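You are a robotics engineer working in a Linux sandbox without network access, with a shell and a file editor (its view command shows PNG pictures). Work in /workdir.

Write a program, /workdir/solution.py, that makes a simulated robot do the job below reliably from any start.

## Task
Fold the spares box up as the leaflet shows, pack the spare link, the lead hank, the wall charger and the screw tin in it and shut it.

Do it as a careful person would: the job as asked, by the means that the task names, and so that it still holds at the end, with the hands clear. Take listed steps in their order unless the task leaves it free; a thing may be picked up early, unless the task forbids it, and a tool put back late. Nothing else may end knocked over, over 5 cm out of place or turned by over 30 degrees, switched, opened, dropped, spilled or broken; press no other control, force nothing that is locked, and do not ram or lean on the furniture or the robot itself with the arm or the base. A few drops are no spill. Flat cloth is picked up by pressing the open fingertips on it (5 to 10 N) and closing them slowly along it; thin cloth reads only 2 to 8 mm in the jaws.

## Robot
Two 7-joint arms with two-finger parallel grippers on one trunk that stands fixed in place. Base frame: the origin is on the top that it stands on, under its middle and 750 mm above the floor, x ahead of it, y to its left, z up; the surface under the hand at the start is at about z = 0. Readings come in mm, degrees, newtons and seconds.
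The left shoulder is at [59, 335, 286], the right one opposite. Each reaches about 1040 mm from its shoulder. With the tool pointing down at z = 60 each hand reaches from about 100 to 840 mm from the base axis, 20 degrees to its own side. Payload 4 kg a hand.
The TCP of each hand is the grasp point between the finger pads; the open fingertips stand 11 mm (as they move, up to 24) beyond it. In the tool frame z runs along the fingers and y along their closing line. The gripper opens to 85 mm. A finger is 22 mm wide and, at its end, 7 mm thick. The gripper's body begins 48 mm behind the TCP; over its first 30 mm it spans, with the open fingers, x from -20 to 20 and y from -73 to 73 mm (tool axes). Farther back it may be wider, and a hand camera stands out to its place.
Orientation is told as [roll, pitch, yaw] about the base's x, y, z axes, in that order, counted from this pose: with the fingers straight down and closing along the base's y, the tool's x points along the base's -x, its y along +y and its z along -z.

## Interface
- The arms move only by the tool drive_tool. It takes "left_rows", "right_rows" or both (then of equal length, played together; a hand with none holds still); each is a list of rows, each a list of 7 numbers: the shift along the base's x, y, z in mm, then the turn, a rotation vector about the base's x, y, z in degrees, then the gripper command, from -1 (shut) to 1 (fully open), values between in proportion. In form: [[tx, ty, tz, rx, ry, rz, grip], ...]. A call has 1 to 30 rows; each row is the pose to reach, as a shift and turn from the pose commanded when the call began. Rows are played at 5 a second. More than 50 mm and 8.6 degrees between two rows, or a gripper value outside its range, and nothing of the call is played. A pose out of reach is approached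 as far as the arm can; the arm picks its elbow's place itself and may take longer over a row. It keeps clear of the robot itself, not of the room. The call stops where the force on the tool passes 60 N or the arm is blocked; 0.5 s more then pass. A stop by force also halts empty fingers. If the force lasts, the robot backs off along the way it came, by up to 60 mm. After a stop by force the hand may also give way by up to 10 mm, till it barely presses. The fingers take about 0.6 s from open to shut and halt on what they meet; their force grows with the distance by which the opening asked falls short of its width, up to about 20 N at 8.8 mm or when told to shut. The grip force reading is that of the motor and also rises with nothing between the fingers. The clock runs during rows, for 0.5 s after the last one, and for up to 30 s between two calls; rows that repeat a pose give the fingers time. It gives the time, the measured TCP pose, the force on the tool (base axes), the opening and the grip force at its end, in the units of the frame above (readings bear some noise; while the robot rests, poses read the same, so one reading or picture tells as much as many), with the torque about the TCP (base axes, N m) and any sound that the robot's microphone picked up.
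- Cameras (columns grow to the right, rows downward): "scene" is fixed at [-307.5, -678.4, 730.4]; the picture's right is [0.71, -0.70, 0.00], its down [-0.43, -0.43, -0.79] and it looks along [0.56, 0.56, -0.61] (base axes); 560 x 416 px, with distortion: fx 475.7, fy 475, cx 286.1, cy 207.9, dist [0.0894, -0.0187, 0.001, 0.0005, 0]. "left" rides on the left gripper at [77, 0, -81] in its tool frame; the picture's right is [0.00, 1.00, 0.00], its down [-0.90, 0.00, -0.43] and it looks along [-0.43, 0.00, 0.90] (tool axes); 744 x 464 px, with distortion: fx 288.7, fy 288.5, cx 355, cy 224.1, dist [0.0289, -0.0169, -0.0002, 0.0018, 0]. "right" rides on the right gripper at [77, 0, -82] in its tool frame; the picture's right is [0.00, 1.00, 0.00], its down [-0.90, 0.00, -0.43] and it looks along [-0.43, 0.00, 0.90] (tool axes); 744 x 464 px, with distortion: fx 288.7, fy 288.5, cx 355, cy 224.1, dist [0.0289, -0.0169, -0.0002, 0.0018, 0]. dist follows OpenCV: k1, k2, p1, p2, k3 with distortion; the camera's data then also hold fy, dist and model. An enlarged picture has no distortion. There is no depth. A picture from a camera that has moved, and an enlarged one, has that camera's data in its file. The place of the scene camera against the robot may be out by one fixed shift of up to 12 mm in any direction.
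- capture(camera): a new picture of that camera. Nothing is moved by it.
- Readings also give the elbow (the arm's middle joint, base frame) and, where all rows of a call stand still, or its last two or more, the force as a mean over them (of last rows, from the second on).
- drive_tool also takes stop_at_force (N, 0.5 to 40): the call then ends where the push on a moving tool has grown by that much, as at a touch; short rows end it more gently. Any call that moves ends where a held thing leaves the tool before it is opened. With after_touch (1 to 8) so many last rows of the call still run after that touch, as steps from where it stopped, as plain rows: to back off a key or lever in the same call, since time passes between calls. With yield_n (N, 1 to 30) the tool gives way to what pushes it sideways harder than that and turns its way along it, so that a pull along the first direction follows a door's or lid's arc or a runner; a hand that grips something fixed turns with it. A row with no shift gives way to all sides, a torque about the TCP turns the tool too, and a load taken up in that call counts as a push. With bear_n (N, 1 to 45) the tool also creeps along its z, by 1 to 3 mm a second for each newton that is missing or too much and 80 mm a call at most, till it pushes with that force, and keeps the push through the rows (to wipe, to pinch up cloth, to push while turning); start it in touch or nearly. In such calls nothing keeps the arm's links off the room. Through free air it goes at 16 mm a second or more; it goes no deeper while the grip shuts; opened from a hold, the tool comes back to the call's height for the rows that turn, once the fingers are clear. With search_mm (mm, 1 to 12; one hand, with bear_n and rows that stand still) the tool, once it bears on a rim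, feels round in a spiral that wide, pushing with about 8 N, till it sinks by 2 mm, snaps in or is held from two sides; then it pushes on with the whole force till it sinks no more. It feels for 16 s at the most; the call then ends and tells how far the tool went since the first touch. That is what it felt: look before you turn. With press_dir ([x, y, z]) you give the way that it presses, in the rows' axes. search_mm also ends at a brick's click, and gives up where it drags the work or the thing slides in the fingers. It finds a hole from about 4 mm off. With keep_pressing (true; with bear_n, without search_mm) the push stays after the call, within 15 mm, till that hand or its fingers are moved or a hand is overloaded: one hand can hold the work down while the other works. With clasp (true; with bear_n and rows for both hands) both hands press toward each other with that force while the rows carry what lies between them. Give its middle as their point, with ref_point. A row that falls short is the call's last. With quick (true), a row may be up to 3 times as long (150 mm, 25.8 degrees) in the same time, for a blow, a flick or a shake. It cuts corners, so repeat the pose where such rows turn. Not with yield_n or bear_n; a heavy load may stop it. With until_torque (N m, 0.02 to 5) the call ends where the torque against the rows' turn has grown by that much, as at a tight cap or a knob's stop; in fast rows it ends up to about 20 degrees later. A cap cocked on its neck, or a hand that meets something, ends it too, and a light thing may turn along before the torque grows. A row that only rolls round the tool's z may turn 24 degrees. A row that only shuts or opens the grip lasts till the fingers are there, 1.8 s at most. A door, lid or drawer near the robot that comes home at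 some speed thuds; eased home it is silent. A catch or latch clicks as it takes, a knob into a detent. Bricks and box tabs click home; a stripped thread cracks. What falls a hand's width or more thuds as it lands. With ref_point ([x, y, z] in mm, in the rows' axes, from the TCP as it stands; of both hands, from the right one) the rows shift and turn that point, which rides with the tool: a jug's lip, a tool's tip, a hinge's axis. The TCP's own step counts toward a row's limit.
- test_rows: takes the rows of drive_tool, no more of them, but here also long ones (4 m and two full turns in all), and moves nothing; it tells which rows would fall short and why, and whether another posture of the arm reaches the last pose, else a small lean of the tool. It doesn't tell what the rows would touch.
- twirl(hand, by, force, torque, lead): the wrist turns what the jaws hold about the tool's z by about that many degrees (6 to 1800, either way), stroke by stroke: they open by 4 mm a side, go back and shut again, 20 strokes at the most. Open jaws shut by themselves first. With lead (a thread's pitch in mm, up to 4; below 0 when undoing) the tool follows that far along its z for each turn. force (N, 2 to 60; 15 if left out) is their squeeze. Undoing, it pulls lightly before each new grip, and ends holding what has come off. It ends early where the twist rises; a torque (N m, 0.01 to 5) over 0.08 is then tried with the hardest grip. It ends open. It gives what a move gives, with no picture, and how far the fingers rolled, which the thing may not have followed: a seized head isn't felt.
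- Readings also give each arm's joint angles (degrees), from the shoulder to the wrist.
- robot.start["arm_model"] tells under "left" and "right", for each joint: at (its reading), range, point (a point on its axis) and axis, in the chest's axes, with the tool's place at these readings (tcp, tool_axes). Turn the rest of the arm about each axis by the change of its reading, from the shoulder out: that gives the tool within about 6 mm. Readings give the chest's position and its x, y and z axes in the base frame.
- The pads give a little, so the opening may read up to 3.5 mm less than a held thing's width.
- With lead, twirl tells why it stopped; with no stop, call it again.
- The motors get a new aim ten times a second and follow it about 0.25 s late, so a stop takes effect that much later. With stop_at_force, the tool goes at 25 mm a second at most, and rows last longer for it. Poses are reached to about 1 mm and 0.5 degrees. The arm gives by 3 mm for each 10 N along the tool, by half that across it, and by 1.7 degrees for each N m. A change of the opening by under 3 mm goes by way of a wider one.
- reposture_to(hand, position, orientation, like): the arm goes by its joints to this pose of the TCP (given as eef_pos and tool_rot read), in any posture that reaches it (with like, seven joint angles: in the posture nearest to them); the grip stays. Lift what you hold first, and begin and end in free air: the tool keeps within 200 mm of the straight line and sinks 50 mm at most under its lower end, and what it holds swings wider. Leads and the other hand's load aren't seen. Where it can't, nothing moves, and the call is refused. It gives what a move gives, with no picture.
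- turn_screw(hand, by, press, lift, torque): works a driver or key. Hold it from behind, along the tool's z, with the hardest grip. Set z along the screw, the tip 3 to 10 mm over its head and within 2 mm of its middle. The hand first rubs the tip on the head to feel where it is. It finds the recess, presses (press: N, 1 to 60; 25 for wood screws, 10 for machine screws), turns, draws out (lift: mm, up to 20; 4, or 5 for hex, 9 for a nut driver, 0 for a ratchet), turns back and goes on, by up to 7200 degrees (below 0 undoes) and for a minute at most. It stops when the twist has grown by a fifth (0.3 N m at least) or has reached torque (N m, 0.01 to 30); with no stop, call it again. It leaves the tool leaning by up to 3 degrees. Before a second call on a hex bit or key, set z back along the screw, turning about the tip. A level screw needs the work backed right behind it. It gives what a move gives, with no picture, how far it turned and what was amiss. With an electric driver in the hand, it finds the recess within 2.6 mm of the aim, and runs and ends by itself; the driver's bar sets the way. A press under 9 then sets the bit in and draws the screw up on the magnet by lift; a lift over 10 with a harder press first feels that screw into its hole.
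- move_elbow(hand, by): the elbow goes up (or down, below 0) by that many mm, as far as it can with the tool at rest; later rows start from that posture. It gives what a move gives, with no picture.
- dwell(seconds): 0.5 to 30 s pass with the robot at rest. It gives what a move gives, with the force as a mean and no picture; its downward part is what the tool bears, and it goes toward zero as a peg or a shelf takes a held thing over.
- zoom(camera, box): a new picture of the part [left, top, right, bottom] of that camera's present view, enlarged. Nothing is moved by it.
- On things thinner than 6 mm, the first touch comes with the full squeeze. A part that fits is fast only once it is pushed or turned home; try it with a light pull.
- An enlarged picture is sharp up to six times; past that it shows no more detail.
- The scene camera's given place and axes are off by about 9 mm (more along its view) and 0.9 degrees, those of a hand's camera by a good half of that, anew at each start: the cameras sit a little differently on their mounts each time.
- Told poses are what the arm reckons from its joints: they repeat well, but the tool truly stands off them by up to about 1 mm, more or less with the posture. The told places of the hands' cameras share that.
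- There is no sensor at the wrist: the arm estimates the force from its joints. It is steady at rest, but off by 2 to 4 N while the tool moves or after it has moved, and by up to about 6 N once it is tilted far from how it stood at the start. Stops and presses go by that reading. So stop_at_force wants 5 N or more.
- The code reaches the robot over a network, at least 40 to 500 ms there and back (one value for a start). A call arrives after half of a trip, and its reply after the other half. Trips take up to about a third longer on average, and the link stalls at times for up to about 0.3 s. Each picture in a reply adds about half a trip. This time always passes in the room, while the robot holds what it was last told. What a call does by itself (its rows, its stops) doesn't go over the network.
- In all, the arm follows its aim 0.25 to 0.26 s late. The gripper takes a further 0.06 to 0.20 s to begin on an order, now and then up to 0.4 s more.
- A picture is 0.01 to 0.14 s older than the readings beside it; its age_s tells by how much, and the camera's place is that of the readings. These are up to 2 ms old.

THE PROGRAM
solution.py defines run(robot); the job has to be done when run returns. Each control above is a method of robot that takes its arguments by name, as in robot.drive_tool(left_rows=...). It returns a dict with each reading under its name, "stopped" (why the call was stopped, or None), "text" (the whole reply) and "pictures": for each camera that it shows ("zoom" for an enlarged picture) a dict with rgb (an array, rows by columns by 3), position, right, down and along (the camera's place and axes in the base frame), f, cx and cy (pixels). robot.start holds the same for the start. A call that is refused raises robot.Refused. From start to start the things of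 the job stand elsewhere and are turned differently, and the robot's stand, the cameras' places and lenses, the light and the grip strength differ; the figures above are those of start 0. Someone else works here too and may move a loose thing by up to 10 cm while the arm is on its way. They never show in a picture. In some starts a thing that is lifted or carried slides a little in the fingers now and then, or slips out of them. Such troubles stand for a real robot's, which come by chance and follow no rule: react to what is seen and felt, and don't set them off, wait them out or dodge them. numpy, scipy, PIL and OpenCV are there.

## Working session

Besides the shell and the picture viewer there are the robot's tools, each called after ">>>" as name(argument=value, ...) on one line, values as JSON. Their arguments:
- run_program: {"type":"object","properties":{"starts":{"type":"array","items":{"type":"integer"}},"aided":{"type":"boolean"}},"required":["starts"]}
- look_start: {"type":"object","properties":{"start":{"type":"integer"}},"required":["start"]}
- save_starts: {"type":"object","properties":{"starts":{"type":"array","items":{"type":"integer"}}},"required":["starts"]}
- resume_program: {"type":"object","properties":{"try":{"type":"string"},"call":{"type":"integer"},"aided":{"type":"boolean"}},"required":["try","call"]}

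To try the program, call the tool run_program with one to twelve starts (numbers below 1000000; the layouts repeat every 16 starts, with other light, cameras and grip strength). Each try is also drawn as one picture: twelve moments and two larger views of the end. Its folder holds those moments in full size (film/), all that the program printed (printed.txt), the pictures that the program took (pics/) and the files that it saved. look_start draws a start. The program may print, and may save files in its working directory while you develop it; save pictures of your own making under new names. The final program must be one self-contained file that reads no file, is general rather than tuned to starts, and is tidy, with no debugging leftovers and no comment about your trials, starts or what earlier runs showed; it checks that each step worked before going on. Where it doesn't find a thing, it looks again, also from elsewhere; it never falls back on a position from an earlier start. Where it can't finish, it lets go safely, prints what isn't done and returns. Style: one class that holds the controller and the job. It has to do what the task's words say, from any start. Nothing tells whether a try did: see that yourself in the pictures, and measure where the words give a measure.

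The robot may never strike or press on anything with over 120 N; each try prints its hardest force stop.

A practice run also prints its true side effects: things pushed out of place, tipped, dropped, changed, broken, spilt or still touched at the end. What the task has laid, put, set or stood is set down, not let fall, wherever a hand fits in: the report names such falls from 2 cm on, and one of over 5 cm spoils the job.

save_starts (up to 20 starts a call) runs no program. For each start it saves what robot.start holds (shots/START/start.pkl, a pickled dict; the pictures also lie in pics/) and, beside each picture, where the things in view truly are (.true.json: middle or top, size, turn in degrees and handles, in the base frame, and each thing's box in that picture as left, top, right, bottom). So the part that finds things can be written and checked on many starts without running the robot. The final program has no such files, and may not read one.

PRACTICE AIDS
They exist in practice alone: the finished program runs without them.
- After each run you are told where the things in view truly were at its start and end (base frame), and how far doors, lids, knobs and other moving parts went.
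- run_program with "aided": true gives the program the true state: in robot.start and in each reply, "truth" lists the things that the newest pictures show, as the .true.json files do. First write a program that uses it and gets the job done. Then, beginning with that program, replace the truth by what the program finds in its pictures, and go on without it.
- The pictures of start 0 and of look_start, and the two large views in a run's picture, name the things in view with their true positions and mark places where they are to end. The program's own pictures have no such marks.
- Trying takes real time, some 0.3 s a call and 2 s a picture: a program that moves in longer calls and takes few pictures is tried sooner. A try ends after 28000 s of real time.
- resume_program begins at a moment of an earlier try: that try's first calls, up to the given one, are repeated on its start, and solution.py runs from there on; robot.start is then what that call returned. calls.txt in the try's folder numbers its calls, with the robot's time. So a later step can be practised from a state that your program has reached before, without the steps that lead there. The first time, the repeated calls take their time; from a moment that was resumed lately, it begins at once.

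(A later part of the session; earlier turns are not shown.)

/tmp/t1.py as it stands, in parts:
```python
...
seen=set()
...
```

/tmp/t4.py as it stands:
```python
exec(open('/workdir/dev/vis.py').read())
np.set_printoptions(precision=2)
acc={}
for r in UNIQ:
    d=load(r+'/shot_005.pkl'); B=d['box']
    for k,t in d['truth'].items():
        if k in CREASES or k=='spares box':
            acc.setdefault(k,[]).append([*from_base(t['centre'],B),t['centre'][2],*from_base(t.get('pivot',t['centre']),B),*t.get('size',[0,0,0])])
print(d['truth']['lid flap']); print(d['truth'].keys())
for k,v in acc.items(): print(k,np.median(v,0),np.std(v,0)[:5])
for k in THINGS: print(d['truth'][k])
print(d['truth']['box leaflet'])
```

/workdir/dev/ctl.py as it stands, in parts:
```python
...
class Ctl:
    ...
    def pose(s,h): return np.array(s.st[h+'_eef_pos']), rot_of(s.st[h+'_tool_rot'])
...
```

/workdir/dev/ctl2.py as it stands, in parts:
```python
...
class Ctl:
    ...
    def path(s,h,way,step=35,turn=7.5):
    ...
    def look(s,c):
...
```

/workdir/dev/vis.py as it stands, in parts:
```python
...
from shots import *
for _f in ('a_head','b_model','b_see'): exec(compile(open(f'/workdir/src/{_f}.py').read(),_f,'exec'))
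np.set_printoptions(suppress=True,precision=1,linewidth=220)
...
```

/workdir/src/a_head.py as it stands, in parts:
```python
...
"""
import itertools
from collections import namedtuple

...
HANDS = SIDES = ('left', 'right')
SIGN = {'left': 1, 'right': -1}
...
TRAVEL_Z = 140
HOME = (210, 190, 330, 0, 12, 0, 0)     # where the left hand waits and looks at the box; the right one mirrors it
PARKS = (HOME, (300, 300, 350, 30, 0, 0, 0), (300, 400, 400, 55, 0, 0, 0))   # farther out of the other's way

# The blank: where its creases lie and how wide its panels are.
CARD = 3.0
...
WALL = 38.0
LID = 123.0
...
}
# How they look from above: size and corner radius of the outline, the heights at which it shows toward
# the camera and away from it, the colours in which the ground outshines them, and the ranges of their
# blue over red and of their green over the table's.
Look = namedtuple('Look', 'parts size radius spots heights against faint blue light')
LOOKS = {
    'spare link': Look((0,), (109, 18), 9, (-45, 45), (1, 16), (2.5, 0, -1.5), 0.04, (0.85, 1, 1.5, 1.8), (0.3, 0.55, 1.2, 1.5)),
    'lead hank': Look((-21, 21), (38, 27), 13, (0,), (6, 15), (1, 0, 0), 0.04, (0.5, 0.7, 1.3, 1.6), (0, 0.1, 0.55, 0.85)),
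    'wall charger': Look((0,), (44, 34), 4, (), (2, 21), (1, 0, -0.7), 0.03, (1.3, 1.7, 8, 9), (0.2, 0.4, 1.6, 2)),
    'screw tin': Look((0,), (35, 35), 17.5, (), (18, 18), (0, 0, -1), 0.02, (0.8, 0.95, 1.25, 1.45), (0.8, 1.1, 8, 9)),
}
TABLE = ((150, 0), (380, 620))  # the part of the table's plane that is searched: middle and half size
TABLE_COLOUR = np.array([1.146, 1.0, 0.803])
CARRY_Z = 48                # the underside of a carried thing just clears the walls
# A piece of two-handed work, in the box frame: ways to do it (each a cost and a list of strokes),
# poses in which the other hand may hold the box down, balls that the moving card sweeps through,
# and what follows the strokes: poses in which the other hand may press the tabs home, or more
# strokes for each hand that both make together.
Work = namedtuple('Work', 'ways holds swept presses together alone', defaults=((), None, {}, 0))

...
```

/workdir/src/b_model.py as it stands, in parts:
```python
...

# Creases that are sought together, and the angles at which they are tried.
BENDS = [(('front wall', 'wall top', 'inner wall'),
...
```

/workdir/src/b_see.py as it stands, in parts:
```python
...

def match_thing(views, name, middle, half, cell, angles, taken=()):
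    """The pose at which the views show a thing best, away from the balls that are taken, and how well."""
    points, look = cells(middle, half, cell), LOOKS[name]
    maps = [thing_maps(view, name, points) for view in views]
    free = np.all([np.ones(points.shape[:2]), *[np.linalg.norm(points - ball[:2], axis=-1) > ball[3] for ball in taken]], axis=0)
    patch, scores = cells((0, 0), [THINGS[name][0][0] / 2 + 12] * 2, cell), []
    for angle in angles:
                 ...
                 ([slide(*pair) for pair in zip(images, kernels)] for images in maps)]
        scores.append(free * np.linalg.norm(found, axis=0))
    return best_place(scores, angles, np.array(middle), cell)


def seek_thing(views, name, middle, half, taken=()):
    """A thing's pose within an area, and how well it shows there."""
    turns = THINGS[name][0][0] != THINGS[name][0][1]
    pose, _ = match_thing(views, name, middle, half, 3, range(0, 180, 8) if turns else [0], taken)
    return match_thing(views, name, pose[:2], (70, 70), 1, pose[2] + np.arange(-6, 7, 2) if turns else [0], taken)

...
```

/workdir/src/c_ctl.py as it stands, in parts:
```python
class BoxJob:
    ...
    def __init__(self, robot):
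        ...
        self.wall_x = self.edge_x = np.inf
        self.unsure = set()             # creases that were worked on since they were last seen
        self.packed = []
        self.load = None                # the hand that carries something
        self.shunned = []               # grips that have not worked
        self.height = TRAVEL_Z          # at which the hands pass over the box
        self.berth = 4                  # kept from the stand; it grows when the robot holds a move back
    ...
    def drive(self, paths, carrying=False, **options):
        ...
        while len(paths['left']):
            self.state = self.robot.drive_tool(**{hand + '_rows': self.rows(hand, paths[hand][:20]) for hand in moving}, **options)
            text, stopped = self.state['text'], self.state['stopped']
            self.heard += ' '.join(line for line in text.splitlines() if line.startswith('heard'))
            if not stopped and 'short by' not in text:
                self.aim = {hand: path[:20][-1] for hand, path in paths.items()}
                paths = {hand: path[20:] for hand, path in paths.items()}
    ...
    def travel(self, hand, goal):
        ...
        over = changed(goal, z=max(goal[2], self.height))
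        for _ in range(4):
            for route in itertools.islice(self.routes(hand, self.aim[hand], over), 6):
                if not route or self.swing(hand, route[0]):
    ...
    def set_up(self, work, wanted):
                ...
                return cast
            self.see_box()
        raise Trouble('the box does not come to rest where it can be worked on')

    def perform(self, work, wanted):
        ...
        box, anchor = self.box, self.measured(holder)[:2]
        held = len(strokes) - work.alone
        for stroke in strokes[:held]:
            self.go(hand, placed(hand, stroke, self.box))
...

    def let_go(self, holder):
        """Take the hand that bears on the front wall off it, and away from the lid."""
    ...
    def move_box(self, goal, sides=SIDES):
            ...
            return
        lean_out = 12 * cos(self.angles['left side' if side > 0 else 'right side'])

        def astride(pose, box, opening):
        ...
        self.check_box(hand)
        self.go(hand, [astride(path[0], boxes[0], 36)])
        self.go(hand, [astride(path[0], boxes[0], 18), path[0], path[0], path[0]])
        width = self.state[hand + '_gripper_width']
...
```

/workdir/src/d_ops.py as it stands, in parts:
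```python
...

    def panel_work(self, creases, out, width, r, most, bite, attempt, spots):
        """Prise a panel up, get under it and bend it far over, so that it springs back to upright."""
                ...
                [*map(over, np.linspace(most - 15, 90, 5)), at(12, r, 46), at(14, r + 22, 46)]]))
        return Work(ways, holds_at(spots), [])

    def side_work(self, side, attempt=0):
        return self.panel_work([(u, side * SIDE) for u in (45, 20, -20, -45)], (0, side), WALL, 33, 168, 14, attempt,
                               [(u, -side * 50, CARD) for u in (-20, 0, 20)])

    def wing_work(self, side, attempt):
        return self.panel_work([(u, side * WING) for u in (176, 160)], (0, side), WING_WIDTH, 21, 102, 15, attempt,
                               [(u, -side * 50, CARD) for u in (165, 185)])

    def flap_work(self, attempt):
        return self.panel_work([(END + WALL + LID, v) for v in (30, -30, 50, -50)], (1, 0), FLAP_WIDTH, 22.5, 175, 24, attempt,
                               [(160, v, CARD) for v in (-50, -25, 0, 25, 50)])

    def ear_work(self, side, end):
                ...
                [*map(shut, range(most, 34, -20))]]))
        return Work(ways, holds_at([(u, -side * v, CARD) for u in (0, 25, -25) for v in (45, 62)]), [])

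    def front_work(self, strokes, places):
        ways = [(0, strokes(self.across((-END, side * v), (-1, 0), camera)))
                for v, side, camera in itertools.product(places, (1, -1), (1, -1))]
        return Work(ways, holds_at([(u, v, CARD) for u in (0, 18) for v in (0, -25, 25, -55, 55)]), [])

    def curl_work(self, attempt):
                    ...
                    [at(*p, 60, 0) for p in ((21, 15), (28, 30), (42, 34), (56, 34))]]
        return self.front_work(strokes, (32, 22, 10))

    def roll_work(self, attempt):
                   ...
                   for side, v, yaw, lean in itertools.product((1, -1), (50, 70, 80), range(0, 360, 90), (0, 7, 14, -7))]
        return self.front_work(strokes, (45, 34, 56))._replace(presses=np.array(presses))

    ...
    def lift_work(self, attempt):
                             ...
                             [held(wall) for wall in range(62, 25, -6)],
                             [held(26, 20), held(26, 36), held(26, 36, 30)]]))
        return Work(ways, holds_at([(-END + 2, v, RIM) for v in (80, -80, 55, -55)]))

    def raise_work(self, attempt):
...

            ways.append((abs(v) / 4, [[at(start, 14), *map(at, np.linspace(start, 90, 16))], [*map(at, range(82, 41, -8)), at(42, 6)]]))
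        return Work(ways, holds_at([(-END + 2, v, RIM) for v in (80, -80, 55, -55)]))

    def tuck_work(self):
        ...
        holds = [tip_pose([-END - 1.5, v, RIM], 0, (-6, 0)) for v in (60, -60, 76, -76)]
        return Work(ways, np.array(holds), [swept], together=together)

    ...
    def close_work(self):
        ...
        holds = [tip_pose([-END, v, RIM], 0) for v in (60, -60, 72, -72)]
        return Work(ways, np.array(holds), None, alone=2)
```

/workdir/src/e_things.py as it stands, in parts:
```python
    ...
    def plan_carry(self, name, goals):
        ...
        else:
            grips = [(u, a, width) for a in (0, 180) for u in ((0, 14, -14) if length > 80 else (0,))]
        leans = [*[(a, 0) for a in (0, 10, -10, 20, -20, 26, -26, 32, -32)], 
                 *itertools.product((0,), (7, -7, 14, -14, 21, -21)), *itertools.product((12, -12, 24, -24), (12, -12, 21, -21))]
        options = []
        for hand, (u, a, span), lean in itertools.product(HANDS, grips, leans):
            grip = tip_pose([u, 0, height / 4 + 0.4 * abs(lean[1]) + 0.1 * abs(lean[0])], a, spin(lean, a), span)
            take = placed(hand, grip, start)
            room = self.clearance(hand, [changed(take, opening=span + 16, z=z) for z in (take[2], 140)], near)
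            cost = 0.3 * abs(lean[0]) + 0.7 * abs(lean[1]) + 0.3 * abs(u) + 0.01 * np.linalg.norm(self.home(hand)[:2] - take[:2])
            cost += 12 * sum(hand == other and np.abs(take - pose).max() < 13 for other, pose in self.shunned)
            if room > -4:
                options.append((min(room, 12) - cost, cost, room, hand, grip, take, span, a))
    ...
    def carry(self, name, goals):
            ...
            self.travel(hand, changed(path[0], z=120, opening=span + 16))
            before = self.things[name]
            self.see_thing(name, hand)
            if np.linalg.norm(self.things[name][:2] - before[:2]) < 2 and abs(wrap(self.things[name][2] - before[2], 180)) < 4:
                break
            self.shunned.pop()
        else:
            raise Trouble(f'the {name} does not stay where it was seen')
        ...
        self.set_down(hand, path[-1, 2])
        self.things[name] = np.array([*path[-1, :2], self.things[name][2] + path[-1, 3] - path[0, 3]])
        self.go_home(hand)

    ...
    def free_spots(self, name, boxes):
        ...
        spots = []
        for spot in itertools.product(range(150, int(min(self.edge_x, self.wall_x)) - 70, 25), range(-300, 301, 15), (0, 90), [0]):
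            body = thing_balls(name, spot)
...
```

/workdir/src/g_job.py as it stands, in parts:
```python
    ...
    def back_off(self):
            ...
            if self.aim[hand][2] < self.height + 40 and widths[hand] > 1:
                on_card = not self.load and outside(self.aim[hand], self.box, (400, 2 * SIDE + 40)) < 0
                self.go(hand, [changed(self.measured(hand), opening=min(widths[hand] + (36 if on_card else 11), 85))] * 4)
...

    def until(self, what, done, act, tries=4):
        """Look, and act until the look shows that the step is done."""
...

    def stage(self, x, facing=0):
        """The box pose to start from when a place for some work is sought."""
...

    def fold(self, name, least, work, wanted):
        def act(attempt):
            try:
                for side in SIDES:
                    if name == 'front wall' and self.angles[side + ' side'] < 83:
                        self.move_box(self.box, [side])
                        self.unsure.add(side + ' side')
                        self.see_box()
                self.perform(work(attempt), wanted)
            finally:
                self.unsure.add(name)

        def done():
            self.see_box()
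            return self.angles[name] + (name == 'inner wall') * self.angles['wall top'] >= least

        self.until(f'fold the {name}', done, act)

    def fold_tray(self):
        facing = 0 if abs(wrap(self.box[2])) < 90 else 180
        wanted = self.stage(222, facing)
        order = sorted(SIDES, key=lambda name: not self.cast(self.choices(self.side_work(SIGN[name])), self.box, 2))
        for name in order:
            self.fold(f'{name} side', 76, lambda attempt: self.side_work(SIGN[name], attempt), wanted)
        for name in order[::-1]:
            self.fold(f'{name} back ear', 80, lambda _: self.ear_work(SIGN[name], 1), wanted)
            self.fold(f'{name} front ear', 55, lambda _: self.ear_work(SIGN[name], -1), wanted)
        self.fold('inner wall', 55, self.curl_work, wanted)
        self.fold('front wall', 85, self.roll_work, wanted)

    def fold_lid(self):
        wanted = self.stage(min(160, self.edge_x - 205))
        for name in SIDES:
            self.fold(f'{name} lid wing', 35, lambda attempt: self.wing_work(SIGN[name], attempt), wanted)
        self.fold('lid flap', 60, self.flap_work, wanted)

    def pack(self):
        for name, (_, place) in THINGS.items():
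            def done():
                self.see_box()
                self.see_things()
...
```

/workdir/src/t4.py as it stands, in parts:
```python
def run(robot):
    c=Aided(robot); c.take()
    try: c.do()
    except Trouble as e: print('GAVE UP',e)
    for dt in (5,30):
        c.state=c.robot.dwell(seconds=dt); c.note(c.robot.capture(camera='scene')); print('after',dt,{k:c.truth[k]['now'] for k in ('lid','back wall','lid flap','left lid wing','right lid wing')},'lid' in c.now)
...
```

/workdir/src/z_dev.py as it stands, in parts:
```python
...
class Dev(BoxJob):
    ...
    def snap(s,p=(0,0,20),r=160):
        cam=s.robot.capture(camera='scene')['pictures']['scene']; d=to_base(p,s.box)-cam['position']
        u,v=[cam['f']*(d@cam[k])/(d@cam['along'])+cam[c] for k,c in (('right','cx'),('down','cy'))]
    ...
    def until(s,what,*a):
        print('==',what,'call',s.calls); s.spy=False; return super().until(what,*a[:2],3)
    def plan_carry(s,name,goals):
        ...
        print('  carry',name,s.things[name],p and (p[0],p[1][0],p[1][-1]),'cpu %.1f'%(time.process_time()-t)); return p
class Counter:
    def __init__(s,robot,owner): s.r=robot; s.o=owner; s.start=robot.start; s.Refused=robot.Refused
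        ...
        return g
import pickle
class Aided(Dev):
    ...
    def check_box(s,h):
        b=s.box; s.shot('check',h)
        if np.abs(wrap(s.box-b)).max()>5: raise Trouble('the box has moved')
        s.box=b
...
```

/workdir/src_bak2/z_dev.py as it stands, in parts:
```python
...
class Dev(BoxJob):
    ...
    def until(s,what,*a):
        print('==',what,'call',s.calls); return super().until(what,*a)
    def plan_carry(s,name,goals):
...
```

```bash
cd /workdir; cat > src/f_look.py <<'E'

    # ------------------------------------------------------------------ looking

    def to_view(self, hand, picture):
        if hand not in self.tints:
            self.tints[hand] = table_tint(picture['rgb'])
        at_home = np.abs(self.aim[hand] - self.home(hand)).max() < 2
        return remounted(make_view(hand, picture, self.tints[hand]), self.mounts[hand] + at_home * self.home_errors[hand])

    def view(self, hand):
        return self.to_view(hand, self.robot.capture(camera=hand)['pictures'][hand])

    def views_from(self, place):
        for hand in HANDS:
            self.travel(hand, self.home(hand, place))
        return [self.view(hand) for hand in HANDS]

    def box_view(self, view):
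        """A view enlarged round the box."""
        raised_lid = [(END, side * SIDE, WALL + LID) for side in (1, -1) if 'lid' in self.loose]
        pixels = project(view, to_base(np.vstack([*panels(self.angles), *panels({**self.angles, **self.hoped}), *raised_lid]), self.box))
        part = np.clip([pixels.min(0) - 20, pixels.max(0) + 20], 0, view.white.shape[::-1])
        return self.to_view(view.hand, self.robot.zoom(camera=view.hand, box=part.astype(int).ravel().tolist())['pictures']['zoom'])

    def survey(self):
        """Find the blank, the end of the table and the leaflet, and learn how the cameras sit."""
        farthest = max(self.aim[hand][0] for hand in HANDS)
        for hand in HANDS:
            self.go(hand, [changed(self.aim[hand], z=max(self.aim[hand][2], HOME[2]))])
        self.go_home()
        views = []
        for place in LOOKOUTS:
            views += self.views_from(place)
            box, _, errors = fit_card(views, seek_box(views, self.angles, range(-180, 180, 4)), self.angles, (16, 12, 8, 5, 3), shift=5)
            if len(views) > 2 and card_score([remounted(view, errors[view.hand]) for view in views], box, self.angles).mean() > 0.4:
                break
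        else:
            raise Trouble('the flat blank is not to be seen')
        self.box = box
        self.see_room(views, farthest)
        self.calibrate()
        self.see_room([remounted(view, self.mounts[view.hand]) for view in views], farthest)

    def see_room(self, views, farthest):
        """A wall stands at the table's end, unless a hand has been beyond it."""
        self.edge_x = seek_edge(views, self.box)
        self.wall_x = self.edge_x + 6 if self.edge_x > farthest else np.inf
        self.leaflet = seek_leaflet(views, self.box, self.edge_x)

    def calibrate(self):
        """Close views of the blank from three sides tell its pose and the errors of the cameras' mounts.
        What is left of the errors at the waiting places is told by a view of it from there."""
        views = []
        for hand, yaw in itertools.product(HANDS, (0, 120, 240)):
            poses = np.array([(x, self.box[1] + y, 190, SIGN[hand] * yaw, 0, 0, 0) for y in (0, 30, -30, 60, -60) for x in (200, 230, 170)])
            rooms = np.minimum(self.room(hand, poses), 20)
            if rooms.max() > 5:
                self.make_way(hand, [poses[rooms.argmax()]])
                self.travel(hand, poses[rooms.argmax()])
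                views.append(self.view(hand))
        self.box, _, self.mounts = fit_card(views, self.box, self.angles, (24, 16, 12, 8, 8, 5, 5, 3, 3), shift=5)
        self.go_home()
        views = [self.box_view(view) for view in self.views_from(HOME)]
        self.home_errors = fit_card(views, self.box, self.angles, (12, 8, 5, 3, 3), slip=0, shift=3)[2]

    def see(self):
        """Look at the box and at the things that are not packed, unless nothing has moved since the last look."""
        self.go_home()
        if self.state is not self.seen:
            views = self.views_from(HOME)
            self.see_box(views)
            self.see_things(views)
            self.go_home()
            self.seen = self.state

    def see_box(self, views):
        """Seek the box where it was, then all over the table, then from elsewhere."""
        box, angles, fit = read_box([self.box_view(view) for view in views], self.box, self.angles, self.hoped, self.loose)
        for place in LOOKOUTS:
            if fit < 0.45:
                views = self.views_from(place)
                rough = seek_box(views, self.angles, self.box[2] + np.arange(-60, 61, 4))
                other = read_box(views, rough, self.angles, self.hoped, self.loose)
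                box, angles, fit = other if other[2] > fit + 0.1 else (box, angles, fit)
        if fit < 0.25:
            raise Trouble('the box is not to be seen')
        self.box, self.angles, self.hoped = box, angles, {}

    def see_things(self, views):
        """Seek the things that are not packed; those that do not show are sought from elsewhere."""
        self.things = {name: self.things[name] for name in self.packed}
        for place in LOOKOUTS:
            missing = [name for name in THINGS if name not in self.things]
            views = self.views_from(place) if missing and place is not HOME else views
            found = {name: seek_thing(views, name, *WORK_AREA) for name in missing}
            self.things.update({name: pose for name, pose in found.items() if pose is not None})

    def check_box(self, hand):
        """With a hand over the box, make sure that it still lies where it was seen."""
        if card_score([self.view(hand)], self.box, self.angles, reach=12).mean() < 0.22:
            raise Trouble('the box has moved')
E
python3 - <<'E'
def sub(p,*pairs):
    p='/workdir/src/'+p; s=open(p).read()
    for a,b in zip(pairs[::2],pairs[1::2]):
        assert s.count(a)>=1,(p,a); s=s.replace(a,b)
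    open(p,'w').write(s)
sub('a_head.py',
"""# farther out of the other's way
""","""# farther out of the other's way
LOOKOUTS = (HOME, (190, 170, 330, 0, -8, 0, 0), (230, 130, 310, 180, 0, 0, 0))
""",
"""# How they look from above: size and corner radius of the outline, the heights at which it shows toward
# the camera and away from it, the colours in which the ground outshines them, and the ranges of their
# blue over red and of their green over the table's.
Look = namedtuple('Look', 'parts size radius spots heights against faint blue light')""",
"""# How they look from above. The outline: where its parts lie along the thing, their size and corner radius,
# where spots of another colour lie, and the heights at which it shows toward the camera and away from it.
# The colour: the mix of red, green and blue in which the ground outshines the thing, the slope of a faint
# edge, and the ranges of its blue over red and of its green over the table's. Last, the least score.
Look = namedtuple('Look', 'parts size radius spots heights against faint blue light least')""",
"(0.3, 0.55, 1.2, 1.5))","(0.3, 0.55, 1.2, 1.5), 0.45)","(0, 0.1, 0.55, 0.85))","(0, 0.1, 0.55, 0.85), 0.4)",
"(0.2, 0.4, 1.6, 2))","(0.2, 0.4, 1.6, 2), 0.62)","(0.8, 1.1, 8, 9))","(0.8, 1.1, 8, 9), 0.72)",
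"""TABLE = ((150, 0), (380, 620))  # the part of the table's plane that is searched: middle and half size
""","""TABLE = ((150, 0), (380, 620))      # the part of the table's plane that is mapped: middle and half size
WORK_AREA = ((180, 0), (330, 430))  # and the part in which things are sought
""",
"""# poses in which the other hand may hold the box down, balls that the moving card sweeps through,
# and what follows the strokes: poses in which the other hand may press the tabs home, or more
# strokes for each hand that both make together.
Work = namedtuple('Work', 'ways holds swept presses together alone', defaults=((), None, {}, 0))""",
"""# poses in which the other hand may hold the box down, and the crease angles that it should leave.
# Some works add: balls that the moving card sweeps through (None if the holder may touch the card),
# poses in which the holder then presses the tabs home, more strokes for each hand that both make
# together, or how many of the last strokes are made after the holder has let go.
Work = namedtuple('Work', 'ways holds outcome swept presses together alone', defaults=((), None, {}, 0))""")
sub('b_see.py',
"""def match_thing(views, name, middle, half, cell, angles, taken=()):
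    \"\"\"The pose at which the views show a thing best, away from the balls that are taken, and how well.\"\"\"""",
"""def match_thing(views, name, middle, half, cell, angles):
    \"\"\"The pose at which the views show a thing best, and how well.\"\"\"""",
"""    free = np.all([np.ones(points.shape[:2]), *[np.linalg.norm(points - ball[:2], axis=-1) > ball[3] for ball in taken]], axis=0)
""","","scores.append(free * np.linalg.norm(found, axis=0))","scores.append(np.linalg.norm(found, axis=0))",
"""def seek_thing(views, name, middle, half, taken=()):
    \"\"\"A thing's pose within an area, and how well it shows there.\"\"\"""","""def seek_thing(views, name, middle, half):
    \"\"\"A thing's pose within an area, or None if it does not show there.\"\"\"""",
"if turns else [0], taken)\n    return match_thing(views, name, pose[:2], (70, 70), 1, pose[2] + np.arange(-6, 7, 2) if turns else [0], taken)",
"if turns else [0])\n    pose, score = match_thing(views, name, pose[:2], (70, 70), 1, pose[2] + np.arange(-6, 7, 2) if turns else [0])\n    return pose if score > LOOKS[name].least else None")
sub('c_ctl.py',
"""        self.unsure = set()             # creases that were worked on since they were last seen
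""","""        self.loose = set()              # creases that have been bent and are not locked
        self.hoped = {}                 # the angles that the work since the last look should have left
        self.seen = None                # the state at the last look
        self.tints = {}
        self.mounts = self.home_errors = dict.fromkeys(HANDS, np.zeros(6))     # the cameras' errors
""",
"""            self.state = self.robot.drive_tool(**{hand + '_rows': self.rows(hand, paths[hand][:20]) for hand in moving}, **options)
""","""            try:
                self.state = self.robot.drive_tool(**{hand + '_rows': self.rows(hand, paths[hand][:20]) for hand in moving}, **options)
            except self.robot.Refused as refusal:
                raise Trouble(f'the robot has refused a move ({refusal})') from refusal
""",
"            self.see_box()\n","            self.see()\n",
"""        held = len(strokes) - work.alone
""","""        self.expect(work.outcome)
        held = len(strokes) - work.alone
""",
"""    def let_go(self, holder):""","""    def expect(self, angles):
        self.loose |= set(angles)
        self.hoped.update(angles)

    def let_go(self, holder):""",
"""        self.go(hand, [astride(path[0], boxes[0], 36)])
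""","""        if crease in self.loose:
            self.expect({crease: 84})
        self.go(hand, [astride(path[0], boxes[0], 36)])
""",
"""        lean_out = 12 * cos(self.angles['left side' if side > 0 else 'right side'])
""","""        crease = 'left side' if side > 0 else 'right side'
        lean_out = 12 * cos(self.angles[crease])
""")
sub('d_ops.py',
"def panel_work(self, creases, out, width, r, most, bite, attempt, spots):","def panel_work(self, creases, out, width, r, most, bite, attempt, spots, outcome):",
"return Work(ways, holds_at(spots), [])","return Work(ways, holds_at(spots), outcome)",
"""    def side_work(self, side, attempt=0):
        return""","""    def side_work(self, name, attempt=0):
        side = SIGN[name]
        return""",
"[(u, -side * 50, CARD) for u in (-20, 0, 20)])","[(u, -side * 50, CARD) for u in (-20, 0, 20)],\n                               {f'{name} side': 82, f'{name} front ear': -37, f'{name} back ear': -37})",
"""    def wing_work(self, side, attempt):
""","""    def wing_work(self, name, attempt):
        side = SIGN[name]
""",
"for u in (165, 185)])","for u in (165, 185)], {f'{name} lid wing': 46})",
"for v in (-50, -25, 0, 25, 50)])","for v in (-50, -25, 0, 25, 50)], {'lid flap': 90})",
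"for v in (45, 62)]), [])","for v in (45, 62)]), {ear_name(side, end): 86})",
"def front_work(self, strokes, places):","def front_work(self, strokes, places, outcome):",
"for v in (0, -25, 25, -55, 55)]), [])","for v in (0, -25, 25, -55, 55)]), outcome)",
"self.front_work(strokes, (32, 22, 10))","self.front_work(strokes, (32, 22, 10), {'front wall': 0, 'wall top': 3, 'inner wall': 80})",
"self.front_work(strokes, (45, 34, 56))","self.front_work(strokes, (45, 34, 56), TRAY)",
"""                             [held(26, 20), held(26, 36), held(26, 36, 30)]]))
        return Work(ways, holds_at([(-END + 2, v, RIM) for v in (80, -80, 55, -55)]))""",
"""                             [held(26, 20), held(26, 36), held(26, 36, 30)]]))
        return Work(ways, holds_at([(-END + 2, v, RIM) for v in (80, -80, 55, -55)]), {'back wall': 22, 'lid': 2})""",
"""at(42, 6)]]))
        return Work(ways, holds_at([(-END + 2, v, RIM) for v in (80, -80, 55, -55)]))""","""at(42, 6)]]))
        return Work(ways, holds_at([(-END + 2, v, RIM) for v in (80, -80, 55, -55)]), {'back wall': 37, 'lid': 2})""",
"Work(ways, np.array(holds), [swept], together=together)","Work(ways, np.array(holds), {**SHUT, 'lid': 72}, [swept], together=together)",
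"Work(ways, np.array(holds), None, alone=2)","Work(ways, np.array(holds), SHUT, None, alone=2)")
sub('b_model.py',
"# Creases that are sought together","""# The angles of the finished tray's creases, and of those that shut it.
TRAY = {name: 89.5 for name in CREASES if 'lid' not in name and name != 'back wall'}
SHUT = {'back wall': 90, 'lid': 90, 'left lid wing': 86, 'right lid wing': 86}

# Creases that are sought together""")
sub('e_things.py',
"""        else:
            grips = [(u, a, width) for a in (0, 180) for u in ((0, 14, -14) if length > 80 else (0,))]
        leans = [*[(a, 0) for a in (0, 10, -10, 20, -20, 26, -26, 32, -32)], 
""","""        elif length < 60:
            grips = [(0, a, length if a % 180 else width) for a in range(0, 360, 90)]
        else:
            grips = [(u, a, width) for a in (0, 180) for u in (0, 14, -14)]
        leans = [*[(a, 0) for a in (0, 10, -10, 20, -20, 26, -26, 32, -32)],
""",
"""            grip = tip_pose([u, 0, height / 4 + 0.4 * abs(lean[1]) + 0.1 * abs(lean[0])], a, spin(lean, a), span)
""","""            rise = span / 2 * abs(sin(lean[1]))     # of the upper fingertip over the middle
            z = max(height / 4, 4 + rise) + 0.1 * abs(lean[0])
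            if z + rise > height - 5:
                continue
            grip = tip_pose([u, 0, z], a, spin(lean, a), span)
""",
"""            cost += 12 * sum(hand == other and np.abs(take - pose).max() < 13 for other, pose in self.shunned)
""","""            cost += 0.3 * (span - width) + 12 * sum(hand == other and np.abs(take - pose)[3:6].max() < 13 for other, pose in self.shunned)
""",
"""        for _ in range(4):
            plan = self.plan_carry""","""        if name not in self.things:
            raise Trouble(f'the {name} is not to be seen')
        for _ in range(4):
            plan = self.plan_carry""",
"""            before = self.things[name]
            self.see_thing(name, hand)
            if np.linalg.norm(self.things[name][:2] - before[:2]) < 2 and abs(wrap(self.things[name][2] - before[2], 180)) < 4:
                break
            self.shunned.pop()
""","""            before, pose = self.things[name], seek_thing([self.view(hand)], name, self.things[name][:2], (110, 110))
            if pose is not None and np.linalg.norm(pose[:2] - before[:2]) < 3.5 and abs(wrap(pose[2] - before[2], 180)) < 5:
                break
            self.shunned.pop()
            if pose is None:
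                raise Trouble(f'the {name} is no longer where it was seen')
            self.things[name] = pose
""",
"""        self.things[name] = np.array([*path[-1, :2], self.things[name][2] + path[-1, 3] - path[0, 3]])
""","""        self.shunned = []
""",
"int(min(self.edge_x, self.wall_x))","int(self.edge_x)")
p='/workdir/src/g_job.py'; s=open(p).read()
a=s.index('    def until('); b=s.index('    def stage(')
s=s[:a]+'''    def until(self, what, done, act, tries=5):
        """Look, and act until the look shows that the step is done."""
        troubled = False
        for attempt in range(tries + 1):
            try:
                if troubled:
                    self.back_off()
                troubled = False
                self.see()
                if done():
                    return
                if attempt < tries:
                    act(attempt)
            except Trouble as trouble:
                print(f'While trying to {what}: {trouble}.')
                troubled = True
        raise Trouble(f'could not {what}')

'''+s[b:]
a=s.index('    def fold(')
s=s[:a]+'''    def fold(self, name, least, work, wanted):
        """Work on a crease until it stays bent by an angle."""
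        def act(attempt):
            for side in SIDES if name == 'front wall' else ():      # the sides must stand square for the roll
                self.move_box(self.box, [side])
                self.see()
            self.perform(work(attempt), wanted)

        self.until(f'fold the {name}', lambda: self.angles[name] + (name == 'inner wall') * self.angles['wall top'] >= least, act)

    def fold_tray(self):
        self.see()
        wanted = self.stage(222, 0 if abs(wrap(self.box[2])) < 90 else 180)
        order = sorted(SIDES, key=lambda name: not self.cast(self.choices(self.side_work(name)), self.box, 2))
        for name in order:
            self.fold(f'{name} side', 74, lambda attempt: self.side_work(name, attempt), wanted)
        for name in order[::-1]:
            self.fold(f'{name} back ear', 80, lambda _: self.ear_work(SIGN[name], 1), wanted)
            self.fold(f'{name} front ear', 55, lambda _: self.ear_work(SIGN[name], -1), wanted)
        self.fold('inner wall', 55, self.curl_work, wanted)
        self.fold('front wall', 84, self.roll_work, wanted)
        self.angles.update(TRAY)
        self.loose.clear()

    def fold_lid(self):
        wanted = self.stage(min(160, self.edge_x - 208))
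        for name in SIDES:
            self.fold(f'{name} lid wing', 35, lambda attempt: self.wing_work(name, attempt), wanted)
        self.fold('lid flap', 60, self.flap_work, wanted)

    def pack(self):
        for name in THINGS:
            self.until(f'pack the {name}', lambda: name in self.things and self.fits(name, self.things[name], 0),
                       lambda _: self.carry(name, self.places_in_box(name)), 8)
            self.packed.append(name)

    def fits(self, name, pose, margin):
        """Whether a thing at this pose lies in the tray, clear of its walls and of what is packed."""
        balls = thing_balls(name, pose)
        inside = (np.abs(from_base(balls, self.box) - (2, 0)) + balls[:, 3:] < (END - 2 - margin, SIDE - margin)).all()
        return inside and all(gaps(balls, thing_balls(other, self.things[other])) > margin - 8 for other in self.packed)

    def places_in_box(self, name):
        """A thing's own place in the box or, if something has come to lie there, the nearest free ones."""
        own = THINGS[name][1]
        places = sorted(itertools.product(range(-34, 40, 8), range(-70, 71, 10), (0, 90)), key=lambda place: np.hypot(*np.subtract(place, own)[:2]))
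        goals = [(*to_base(place[:2], self.box), self.box[2] + place[2], CARD) for place in (own, *places)]
        return goals[:1] if self.fits(name, goals[0], 4) else [goal for goal in goals if self.fits(name, goal, 9)][:12]

    def shut(self):
        def slope():
            return self.angles['back wall'] + self.angles['lid']

        def act(_):
            if slope() > 140:
                self.perform(self.close_work(), self.stage(215))
                self.state = self.robot.dwell(seconds=8)      # a lid that will not stay down rises meanwhile
            else:
                self.perform(self.tuck_work(), self.stage(215))

        self.fold('back wall', 12, self.lift_work, self.stage(175))
        self.height = TRAVEL_Z + 65
        self.fold('back wall', 29, self.raise_work, self.stage(165))
        self.until('shut the lid', lambda: self.angles['back wall'] > 83 and slope() > 176, act, 8)

    def do(self):
        """Do the whole job, or let go and tell what is left."""
        steps = [('find the box', self.survey), ('fold the tray', self.fold_tray), ("fold the lid's wings and flap", self.fold_lid),
                 ('pack the things', self.pack), ('shut the box', self.shut)]
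        try:
            while steps:
                steps[0][1]()
                steps.pop(0)
            print('The box is folded, packed and shut.')
        except Trouble as trouble:
            print(f'Giving up: {trouble}. Not done: {", ".join(step for step, _ in steps)}.')
            with contextlib.suppress(Trouble):
                self.back_off()


def run(robot):
    BoxJob(robot).do()
'''
open(p,'w').write(s)
sub('a_head.py',"import itertools\n","import contextlib\nimport itertools\n")
sub('g_job.py',"""                on_card = not self.load and outside""","""                on_card = not self.load and self.box is not None and outside""")
# dev
p='/workdir/src/z_dev.py'; s=open(p).read()
s=s[:s.index('import pickle')]
s=s.replace("return super().until(what,*a[:2],3)","return super().until(what,*a)")
s=s.replace("class Counter:",'''    def logsee(s,views,fit=None):
        b=s.true_box(); a={SHORT[k]:(s.angles[k],s.truth[k]['now']) for k in CREASES if k in s.truth}
        print('  seen',s.box,'err',None if b is None else wrap(s.box-b),'q %.2f'%card_score(views,s.box,s.angles).mean(),' '.join('%s=%.0f/%.0f'%(k,*v) for k,v in a.items() if max(map(abs,v))>2))
    def view(s,hand):
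        r=s.robot.capture(camera=hand); s.note(r); return s.to_view(hand,r['pictures'][hand])
    def see_box(s,views):
        super().see_box(views); s.logsee(views)
    def see_things(s,views):
        super().see_things(views)
        e={n:np.array([*(p[:2]-s.truth[n]['centre'][:2]),wrap(p[2]-s.truth[n]['yaw'],180)*(n!='screw tin')]) for n,p in s.things.items() if n in s.truth and n not in s.packed}
        bad={n:v for n,v in e.items() if np.abs(v).max()>3.5}; miss=[n for n in THINGS if n not in s.things]
        if bad or miss: print('  THINGS',bad,'missing',miss)
    def survey(s):
        super().survey(); b=s.true_box()
        print('survey',s.box,'err',None if b is None else wrap(s.box-b),'edge',s.edge_x,s.wall_x,'leaflet',s.leaflet,s.truth.get('box leaflet',{}).get('centre'),s.mounts,s.home_errors,'call',s.calls)
class Counter:''')
open(p,'w').write(s)
open('/workdir/src/t4.py','w').write('''def run(robot):
    c=Dev(robot); c.do()
    c.state=c.robot.dwell(seconds=20); c.note(c.robot.capture(camera='scene'))
    print('END calls',c.calls,c.state['time'],'cpu %.0f'%time.process_time(),{k:c.truth.get(k,{}).get('now') for k in ('lid','back wall','lid flap','left lid wing','right lid wing')})
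''')
open('/workdir/src/t1.py','w').write('''def run(robot):
    c=Dev(robot); c.survey(); c.see(); print(c.things); print('END calls',c.calls,c.state['time'],'cpu %.0f'%time.process_time())
''')
E
./mk2.sh t1.py; python3 -c "import solution"; grep -n "unsure\|see_box()\|is_packed\|see_thing(" solution.py
```

```text
(no output)
```

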